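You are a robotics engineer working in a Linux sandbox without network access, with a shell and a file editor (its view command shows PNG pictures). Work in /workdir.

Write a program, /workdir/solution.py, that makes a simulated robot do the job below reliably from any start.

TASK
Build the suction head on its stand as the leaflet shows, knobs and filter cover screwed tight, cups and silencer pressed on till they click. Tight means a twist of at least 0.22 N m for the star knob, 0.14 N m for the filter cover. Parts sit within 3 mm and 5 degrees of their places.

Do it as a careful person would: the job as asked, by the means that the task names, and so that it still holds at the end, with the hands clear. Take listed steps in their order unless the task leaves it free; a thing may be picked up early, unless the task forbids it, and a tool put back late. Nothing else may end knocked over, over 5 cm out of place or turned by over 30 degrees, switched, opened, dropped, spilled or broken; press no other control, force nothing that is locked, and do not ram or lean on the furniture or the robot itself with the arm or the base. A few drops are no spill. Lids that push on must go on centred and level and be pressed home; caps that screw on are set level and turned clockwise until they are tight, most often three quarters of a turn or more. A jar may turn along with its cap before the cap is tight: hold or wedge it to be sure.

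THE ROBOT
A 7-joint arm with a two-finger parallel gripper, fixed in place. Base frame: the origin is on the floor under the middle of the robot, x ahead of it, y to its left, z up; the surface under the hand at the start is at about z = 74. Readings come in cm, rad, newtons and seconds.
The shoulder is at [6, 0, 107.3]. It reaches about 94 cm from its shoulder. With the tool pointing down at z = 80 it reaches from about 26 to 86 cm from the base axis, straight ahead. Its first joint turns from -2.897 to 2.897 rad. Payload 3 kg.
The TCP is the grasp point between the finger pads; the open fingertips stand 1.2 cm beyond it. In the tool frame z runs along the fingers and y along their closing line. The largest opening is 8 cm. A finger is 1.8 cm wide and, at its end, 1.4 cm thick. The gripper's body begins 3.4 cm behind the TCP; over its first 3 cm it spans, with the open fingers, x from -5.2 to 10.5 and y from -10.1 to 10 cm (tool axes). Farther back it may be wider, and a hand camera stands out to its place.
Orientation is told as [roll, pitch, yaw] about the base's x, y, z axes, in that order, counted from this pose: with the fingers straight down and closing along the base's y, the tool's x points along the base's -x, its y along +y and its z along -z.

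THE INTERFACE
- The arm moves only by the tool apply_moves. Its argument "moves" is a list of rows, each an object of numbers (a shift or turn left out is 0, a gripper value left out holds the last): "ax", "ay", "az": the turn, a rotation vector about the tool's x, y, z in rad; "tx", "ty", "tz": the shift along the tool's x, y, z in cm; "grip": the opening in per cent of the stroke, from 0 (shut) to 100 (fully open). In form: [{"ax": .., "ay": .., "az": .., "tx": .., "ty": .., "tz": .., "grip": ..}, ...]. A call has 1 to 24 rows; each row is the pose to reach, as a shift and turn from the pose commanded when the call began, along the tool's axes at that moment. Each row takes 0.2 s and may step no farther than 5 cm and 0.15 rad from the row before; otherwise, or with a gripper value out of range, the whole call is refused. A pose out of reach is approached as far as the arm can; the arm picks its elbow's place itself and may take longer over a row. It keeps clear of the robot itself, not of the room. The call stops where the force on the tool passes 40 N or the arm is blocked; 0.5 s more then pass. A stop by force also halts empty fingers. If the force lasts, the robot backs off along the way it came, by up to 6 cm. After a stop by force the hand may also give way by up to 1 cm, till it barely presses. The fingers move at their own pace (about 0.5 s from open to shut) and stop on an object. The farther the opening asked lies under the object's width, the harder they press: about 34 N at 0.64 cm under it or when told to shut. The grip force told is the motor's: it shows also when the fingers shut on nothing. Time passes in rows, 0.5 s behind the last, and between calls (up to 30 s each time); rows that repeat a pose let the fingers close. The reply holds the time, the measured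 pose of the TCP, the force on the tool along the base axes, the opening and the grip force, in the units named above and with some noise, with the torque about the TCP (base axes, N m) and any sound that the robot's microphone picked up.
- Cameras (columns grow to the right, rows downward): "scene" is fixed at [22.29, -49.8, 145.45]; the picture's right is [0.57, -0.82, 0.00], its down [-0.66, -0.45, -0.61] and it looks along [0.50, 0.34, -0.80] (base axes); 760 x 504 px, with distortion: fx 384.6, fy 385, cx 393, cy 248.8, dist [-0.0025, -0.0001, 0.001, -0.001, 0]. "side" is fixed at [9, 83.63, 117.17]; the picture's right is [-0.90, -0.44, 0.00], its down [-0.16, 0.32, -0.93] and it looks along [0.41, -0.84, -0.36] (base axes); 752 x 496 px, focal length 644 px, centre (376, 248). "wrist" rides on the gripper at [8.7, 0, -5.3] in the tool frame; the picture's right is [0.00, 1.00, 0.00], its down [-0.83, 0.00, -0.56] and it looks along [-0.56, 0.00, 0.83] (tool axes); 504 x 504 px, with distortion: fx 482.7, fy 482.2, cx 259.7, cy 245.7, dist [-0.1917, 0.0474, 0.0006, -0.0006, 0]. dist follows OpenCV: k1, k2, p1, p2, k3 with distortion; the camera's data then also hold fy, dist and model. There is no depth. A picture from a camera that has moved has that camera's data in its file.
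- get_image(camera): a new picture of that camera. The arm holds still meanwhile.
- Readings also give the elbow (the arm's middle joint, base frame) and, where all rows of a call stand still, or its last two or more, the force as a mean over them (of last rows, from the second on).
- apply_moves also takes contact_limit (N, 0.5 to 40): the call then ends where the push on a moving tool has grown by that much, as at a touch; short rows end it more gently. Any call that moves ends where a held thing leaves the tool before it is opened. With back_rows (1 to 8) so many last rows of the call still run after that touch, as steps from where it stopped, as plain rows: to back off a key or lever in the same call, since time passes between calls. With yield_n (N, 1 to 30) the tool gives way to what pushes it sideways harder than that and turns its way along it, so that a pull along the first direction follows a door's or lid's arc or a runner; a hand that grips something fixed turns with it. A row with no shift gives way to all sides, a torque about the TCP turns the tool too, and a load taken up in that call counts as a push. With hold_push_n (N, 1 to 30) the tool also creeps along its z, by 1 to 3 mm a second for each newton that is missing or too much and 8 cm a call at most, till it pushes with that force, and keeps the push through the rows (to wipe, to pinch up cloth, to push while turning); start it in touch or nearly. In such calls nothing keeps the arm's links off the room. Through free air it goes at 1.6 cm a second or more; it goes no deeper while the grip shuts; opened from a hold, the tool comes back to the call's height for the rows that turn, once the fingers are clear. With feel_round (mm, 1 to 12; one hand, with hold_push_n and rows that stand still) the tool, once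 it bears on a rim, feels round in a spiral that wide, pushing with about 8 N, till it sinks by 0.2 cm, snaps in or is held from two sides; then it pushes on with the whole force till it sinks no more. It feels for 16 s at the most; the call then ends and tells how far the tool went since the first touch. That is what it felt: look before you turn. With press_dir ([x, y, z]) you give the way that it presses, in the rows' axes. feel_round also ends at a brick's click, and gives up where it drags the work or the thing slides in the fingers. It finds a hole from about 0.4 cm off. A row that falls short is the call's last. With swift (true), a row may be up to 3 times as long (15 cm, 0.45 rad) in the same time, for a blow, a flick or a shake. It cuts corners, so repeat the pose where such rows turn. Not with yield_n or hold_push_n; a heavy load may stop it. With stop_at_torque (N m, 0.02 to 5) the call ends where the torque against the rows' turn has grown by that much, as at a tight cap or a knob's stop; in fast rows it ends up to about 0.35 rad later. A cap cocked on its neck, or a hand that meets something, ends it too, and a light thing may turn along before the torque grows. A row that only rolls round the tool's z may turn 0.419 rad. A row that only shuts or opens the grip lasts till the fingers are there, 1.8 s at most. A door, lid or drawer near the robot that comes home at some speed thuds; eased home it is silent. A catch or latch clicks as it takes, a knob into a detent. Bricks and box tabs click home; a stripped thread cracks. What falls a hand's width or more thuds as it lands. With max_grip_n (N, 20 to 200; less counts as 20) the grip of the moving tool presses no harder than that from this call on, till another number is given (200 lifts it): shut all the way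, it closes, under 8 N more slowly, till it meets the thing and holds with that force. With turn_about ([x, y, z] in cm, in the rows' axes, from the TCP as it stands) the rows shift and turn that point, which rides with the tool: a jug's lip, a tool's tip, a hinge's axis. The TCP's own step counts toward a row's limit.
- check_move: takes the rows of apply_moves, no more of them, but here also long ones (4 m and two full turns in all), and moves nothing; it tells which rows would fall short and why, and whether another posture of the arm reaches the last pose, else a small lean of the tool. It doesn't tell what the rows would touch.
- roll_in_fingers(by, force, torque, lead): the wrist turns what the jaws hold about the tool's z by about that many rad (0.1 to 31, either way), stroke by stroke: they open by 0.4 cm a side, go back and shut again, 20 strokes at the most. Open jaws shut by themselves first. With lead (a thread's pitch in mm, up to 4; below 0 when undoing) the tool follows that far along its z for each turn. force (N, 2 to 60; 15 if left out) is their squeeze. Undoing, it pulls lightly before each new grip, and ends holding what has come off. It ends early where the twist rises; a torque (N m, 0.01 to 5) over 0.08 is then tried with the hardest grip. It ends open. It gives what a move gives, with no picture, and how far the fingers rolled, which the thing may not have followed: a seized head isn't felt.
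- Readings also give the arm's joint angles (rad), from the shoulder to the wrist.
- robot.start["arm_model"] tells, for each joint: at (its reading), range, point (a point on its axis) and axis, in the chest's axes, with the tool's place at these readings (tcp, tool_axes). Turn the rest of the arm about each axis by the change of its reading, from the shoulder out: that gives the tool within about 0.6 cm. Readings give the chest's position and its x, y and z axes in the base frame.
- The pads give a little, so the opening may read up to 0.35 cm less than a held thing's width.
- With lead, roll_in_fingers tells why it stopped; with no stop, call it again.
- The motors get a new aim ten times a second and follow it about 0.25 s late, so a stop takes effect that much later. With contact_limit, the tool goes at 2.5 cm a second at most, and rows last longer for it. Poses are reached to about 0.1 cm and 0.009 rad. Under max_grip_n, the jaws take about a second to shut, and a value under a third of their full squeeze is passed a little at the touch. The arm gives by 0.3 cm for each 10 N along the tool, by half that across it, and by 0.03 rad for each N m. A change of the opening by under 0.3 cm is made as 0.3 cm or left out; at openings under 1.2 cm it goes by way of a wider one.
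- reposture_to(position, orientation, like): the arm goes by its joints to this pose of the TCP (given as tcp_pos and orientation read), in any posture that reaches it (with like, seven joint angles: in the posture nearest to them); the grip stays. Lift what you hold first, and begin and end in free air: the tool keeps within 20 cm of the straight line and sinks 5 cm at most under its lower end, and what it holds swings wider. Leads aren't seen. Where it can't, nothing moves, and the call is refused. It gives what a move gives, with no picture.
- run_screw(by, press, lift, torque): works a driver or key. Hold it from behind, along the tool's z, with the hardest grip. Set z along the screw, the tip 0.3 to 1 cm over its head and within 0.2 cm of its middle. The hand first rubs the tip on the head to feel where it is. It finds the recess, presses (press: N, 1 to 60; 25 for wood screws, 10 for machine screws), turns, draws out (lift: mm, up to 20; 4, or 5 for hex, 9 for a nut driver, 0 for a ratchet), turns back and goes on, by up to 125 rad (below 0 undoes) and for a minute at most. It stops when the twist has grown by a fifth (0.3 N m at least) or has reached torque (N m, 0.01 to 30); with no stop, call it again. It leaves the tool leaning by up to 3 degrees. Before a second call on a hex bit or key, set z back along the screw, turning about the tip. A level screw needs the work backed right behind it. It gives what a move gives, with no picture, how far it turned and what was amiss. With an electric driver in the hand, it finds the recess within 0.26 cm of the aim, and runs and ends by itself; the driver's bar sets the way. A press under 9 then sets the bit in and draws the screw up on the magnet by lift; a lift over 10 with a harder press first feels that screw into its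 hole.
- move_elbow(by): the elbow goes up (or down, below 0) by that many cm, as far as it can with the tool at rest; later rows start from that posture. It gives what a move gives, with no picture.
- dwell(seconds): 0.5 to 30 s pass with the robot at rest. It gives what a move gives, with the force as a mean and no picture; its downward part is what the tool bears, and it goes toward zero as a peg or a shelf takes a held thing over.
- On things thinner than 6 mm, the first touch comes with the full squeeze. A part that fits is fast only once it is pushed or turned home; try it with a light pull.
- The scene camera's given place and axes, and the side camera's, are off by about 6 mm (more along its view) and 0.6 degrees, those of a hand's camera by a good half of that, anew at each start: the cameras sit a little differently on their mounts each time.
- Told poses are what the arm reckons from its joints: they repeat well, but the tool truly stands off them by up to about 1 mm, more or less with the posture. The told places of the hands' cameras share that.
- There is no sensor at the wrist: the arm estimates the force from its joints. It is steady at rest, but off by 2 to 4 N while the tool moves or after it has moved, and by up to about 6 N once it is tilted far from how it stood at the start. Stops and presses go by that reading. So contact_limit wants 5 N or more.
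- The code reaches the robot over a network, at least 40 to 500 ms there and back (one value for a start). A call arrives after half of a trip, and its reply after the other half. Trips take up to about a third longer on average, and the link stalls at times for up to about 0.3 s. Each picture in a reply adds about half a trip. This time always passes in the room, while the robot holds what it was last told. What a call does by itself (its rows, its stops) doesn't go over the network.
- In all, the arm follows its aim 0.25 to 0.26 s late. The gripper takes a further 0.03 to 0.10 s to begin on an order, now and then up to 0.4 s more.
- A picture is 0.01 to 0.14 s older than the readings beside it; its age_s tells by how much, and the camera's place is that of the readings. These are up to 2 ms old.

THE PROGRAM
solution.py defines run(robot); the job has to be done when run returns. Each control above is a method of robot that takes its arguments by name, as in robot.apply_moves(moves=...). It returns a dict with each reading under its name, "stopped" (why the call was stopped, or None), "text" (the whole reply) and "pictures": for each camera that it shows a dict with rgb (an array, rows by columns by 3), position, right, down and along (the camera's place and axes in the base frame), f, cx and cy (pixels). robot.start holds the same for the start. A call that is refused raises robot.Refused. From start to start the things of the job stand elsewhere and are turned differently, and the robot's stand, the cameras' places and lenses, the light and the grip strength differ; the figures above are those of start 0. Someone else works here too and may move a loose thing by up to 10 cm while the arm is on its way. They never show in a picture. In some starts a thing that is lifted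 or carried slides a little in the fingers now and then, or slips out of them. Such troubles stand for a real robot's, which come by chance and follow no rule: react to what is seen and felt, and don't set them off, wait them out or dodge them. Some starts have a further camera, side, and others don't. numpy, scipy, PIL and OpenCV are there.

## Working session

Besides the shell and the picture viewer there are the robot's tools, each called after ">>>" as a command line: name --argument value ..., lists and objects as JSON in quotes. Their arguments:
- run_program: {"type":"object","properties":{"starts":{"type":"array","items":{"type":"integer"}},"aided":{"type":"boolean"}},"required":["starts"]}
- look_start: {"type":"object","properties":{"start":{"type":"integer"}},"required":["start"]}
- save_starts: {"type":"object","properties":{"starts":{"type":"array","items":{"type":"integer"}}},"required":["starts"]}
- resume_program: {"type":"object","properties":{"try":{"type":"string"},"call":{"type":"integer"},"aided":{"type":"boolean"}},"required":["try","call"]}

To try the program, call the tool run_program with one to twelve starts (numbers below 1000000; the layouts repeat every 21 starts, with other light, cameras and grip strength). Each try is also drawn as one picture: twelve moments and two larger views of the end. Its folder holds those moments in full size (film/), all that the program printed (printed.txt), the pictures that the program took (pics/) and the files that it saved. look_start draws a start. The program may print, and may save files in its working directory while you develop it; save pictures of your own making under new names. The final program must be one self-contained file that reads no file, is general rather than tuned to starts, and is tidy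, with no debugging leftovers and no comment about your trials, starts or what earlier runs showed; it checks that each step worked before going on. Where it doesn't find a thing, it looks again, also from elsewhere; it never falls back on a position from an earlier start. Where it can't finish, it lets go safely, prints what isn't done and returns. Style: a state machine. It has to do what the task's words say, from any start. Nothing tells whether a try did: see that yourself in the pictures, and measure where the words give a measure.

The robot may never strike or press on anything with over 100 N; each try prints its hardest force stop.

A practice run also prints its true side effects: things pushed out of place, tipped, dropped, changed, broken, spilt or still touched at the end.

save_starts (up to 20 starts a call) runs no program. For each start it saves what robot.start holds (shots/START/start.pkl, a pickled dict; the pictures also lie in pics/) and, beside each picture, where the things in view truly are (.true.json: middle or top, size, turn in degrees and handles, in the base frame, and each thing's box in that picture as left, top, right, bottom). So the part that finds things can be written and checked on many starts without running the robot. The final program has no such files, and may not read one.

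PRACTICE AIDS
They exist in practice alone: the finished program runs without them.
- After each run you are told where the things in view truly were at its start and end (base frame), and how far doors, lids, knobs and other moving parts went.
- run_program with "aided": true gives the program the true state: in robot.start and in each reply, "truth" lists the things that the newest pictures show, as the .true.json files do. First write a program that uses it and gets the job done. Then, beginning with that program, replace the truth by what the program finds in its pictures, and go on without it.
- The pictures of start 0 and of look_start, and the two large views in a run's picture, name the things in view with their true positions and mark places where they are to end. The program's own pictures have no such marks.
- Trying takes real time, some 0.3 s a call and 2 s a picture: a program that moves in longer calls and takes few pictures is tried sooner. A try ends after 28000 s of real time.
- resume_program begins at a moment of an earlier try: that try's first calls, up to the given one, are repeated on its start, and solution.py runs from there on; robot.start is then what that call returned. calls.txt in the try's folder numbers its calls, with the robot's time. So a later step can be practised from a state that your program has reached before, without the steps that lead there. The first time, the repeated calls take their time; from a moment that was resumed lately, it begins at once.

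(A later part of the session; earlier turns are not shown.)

View /workdir/tmp/e037.png

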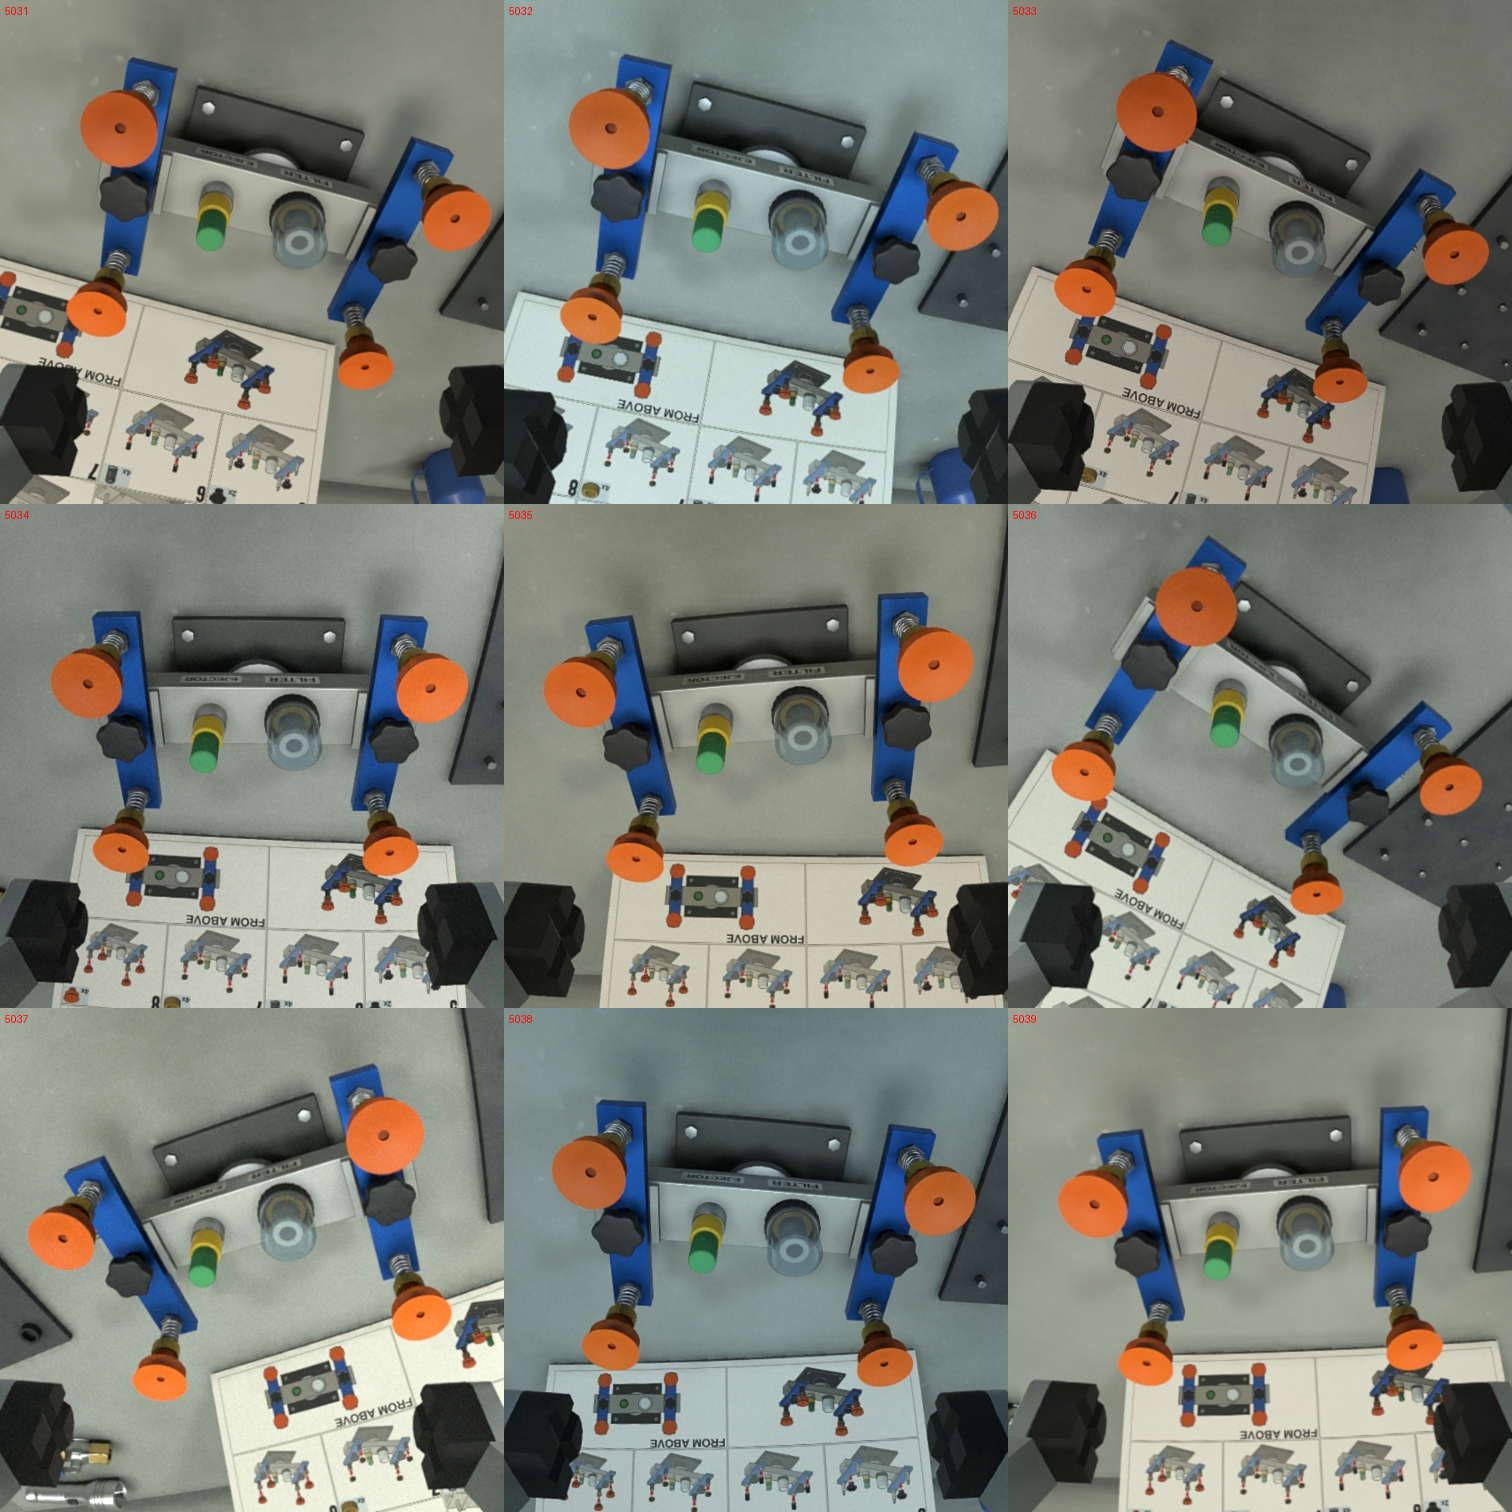

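>>> resume_program --try "036_start5016" --call 1

```text
start 5016: the program ran to its end; ended at 2188 s after 1027 calls; force stops 0; side effects: none; picture: runs/038_start5016/film.png
truly, at the start (base frame, cm): cross arm middle [76.0, 12.9, 77.1], turned 146.0 degrees; plunger spring middle [24.7, 45.7, 76.3], turned -59.0 degrees; brass collar middle [27.4, 32.6, 74.5], turned -96.0 degrees; plunger spring middle [56.7, 34.6, 74.7], turned 39.0 degrees; brass collar middle [49.0, 15.1, 74.5], turned 48.0 degrees; cross arm middle [79.1, -16.2, 77.1], turned 63.0 degrees; plunger spring middle [59.4, 47.8, 75.3], turned 28.0 degrees; brass collar middle [32.0, 44.5, 75.5], turned 145.0 degrees; plunger spring middle [20.4, 47.3, 75.3], turned -91.0 degrees; brass collar middle [41.3, 68.3, 74.5], turned 4.0 degrees; filter element middle [87.8, 2.9, 76.5], turned -9.0 degrees; vacuum ejector middle [51.8, 9.6, 76.1], turned 136.0 degrees; star knob middle [65.4, 15.2, 75.2], turned 173.0 degrees; bellows cup middle [33.4, 63.2, 75.3], turned -55.0 degrees; bellows cup middle [46.4, 22.6, 75.3], turned -75.0 degrees; star knob middle [91.0, -8.5, 75.2], turned 138.0 degrees
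truly, at the end (base frame, cm): cross arm middle [66.9, 19.5, 84.1], turned 136.0 degrees; plunger spring middle [71.4, 24.2, 83.9], turned -148.0 degrees; brass collar middle [71.4, 24.2, 85.7], turned -127.0 degrees; plunger spring middle [58.1, 37.4, 83.9], turned 9.0 degrees; brass collar middle [62.4, 14.9, 85.7], turned 40.0 degrees; cross arm middle [53.4, 32.9, 84.1], turned -45.0 degrees; plunger spring middle [62.4, 14.9, 83.9], turned -58.0 degrees; brass collar middle [48.7, 28.3, 85.7], turned 115.0 degrees; plunger spring middle [48.8, 28.4, 83.9], turned -167.0 degrees; brass collar middle [58.0, 37.5, 85.7], turned -27.0 degrees; filter element middle [58.3, 27.9, 83.3], turned 3.0 degrees; vacuum ejector middle [62.6, 23.7, 83.1], turned 135.0 degrees; star knob middle [66.8, 19.4, 83.4], turned -127.0 degrees; bellows cup middle [48.8, 28.3, 87.6], turned -87.0 degrees; bellows cup middle [62.3, 14.8, 87.6], turned -73.0 degrees; star knob middle [53.4, 32.9, 83.4], turned -175.0 degrees
Setback in grasp: the fingers did not get the star knob right
The suction head is built.
```

```bash
cd /workdir; cmp solution.py runs/037_start5031/solution.py && echo same-as-tested; python3 - <<'E'
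import glob
from PIL import Image
f=sorted(glob.glob('runs/038_start5016/pics/*_wrist.png'),key=lambda f:int(f.split('/')[-1].split('_')[0]))[-3:]
im=Image.new('RGB',(504*3,504))
for i,x in enumerate(f): im.paste(Image.open(x).convert('RGB'),(504*i,0))
im.save('tmp/a.png')
E
grep -c "slipped" runs/037_*/printed.txt
```

```text
same-as-tested
runs/037_start5031/printed.txt:1
runs/037_start5032/printed.txt:1
runs/037_start5033/printed.txt:0
runs/037_start5034/printed.txt:1
runs/037_start5035/printed.txt:1
runs/037_start5036/printed.txt:0
runs/037_start5037/printed.txt:3
runs/037_start5038/printed.txt:0
runs/037_start5039/printed.txt:0
```

View /workdir/tmp/a.png

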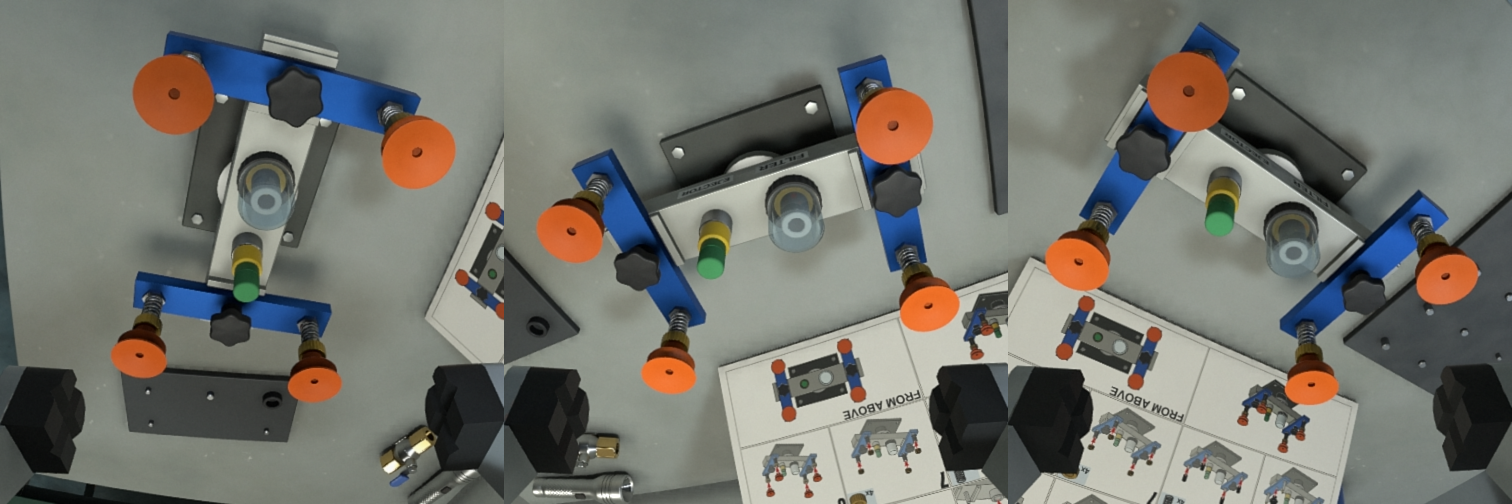

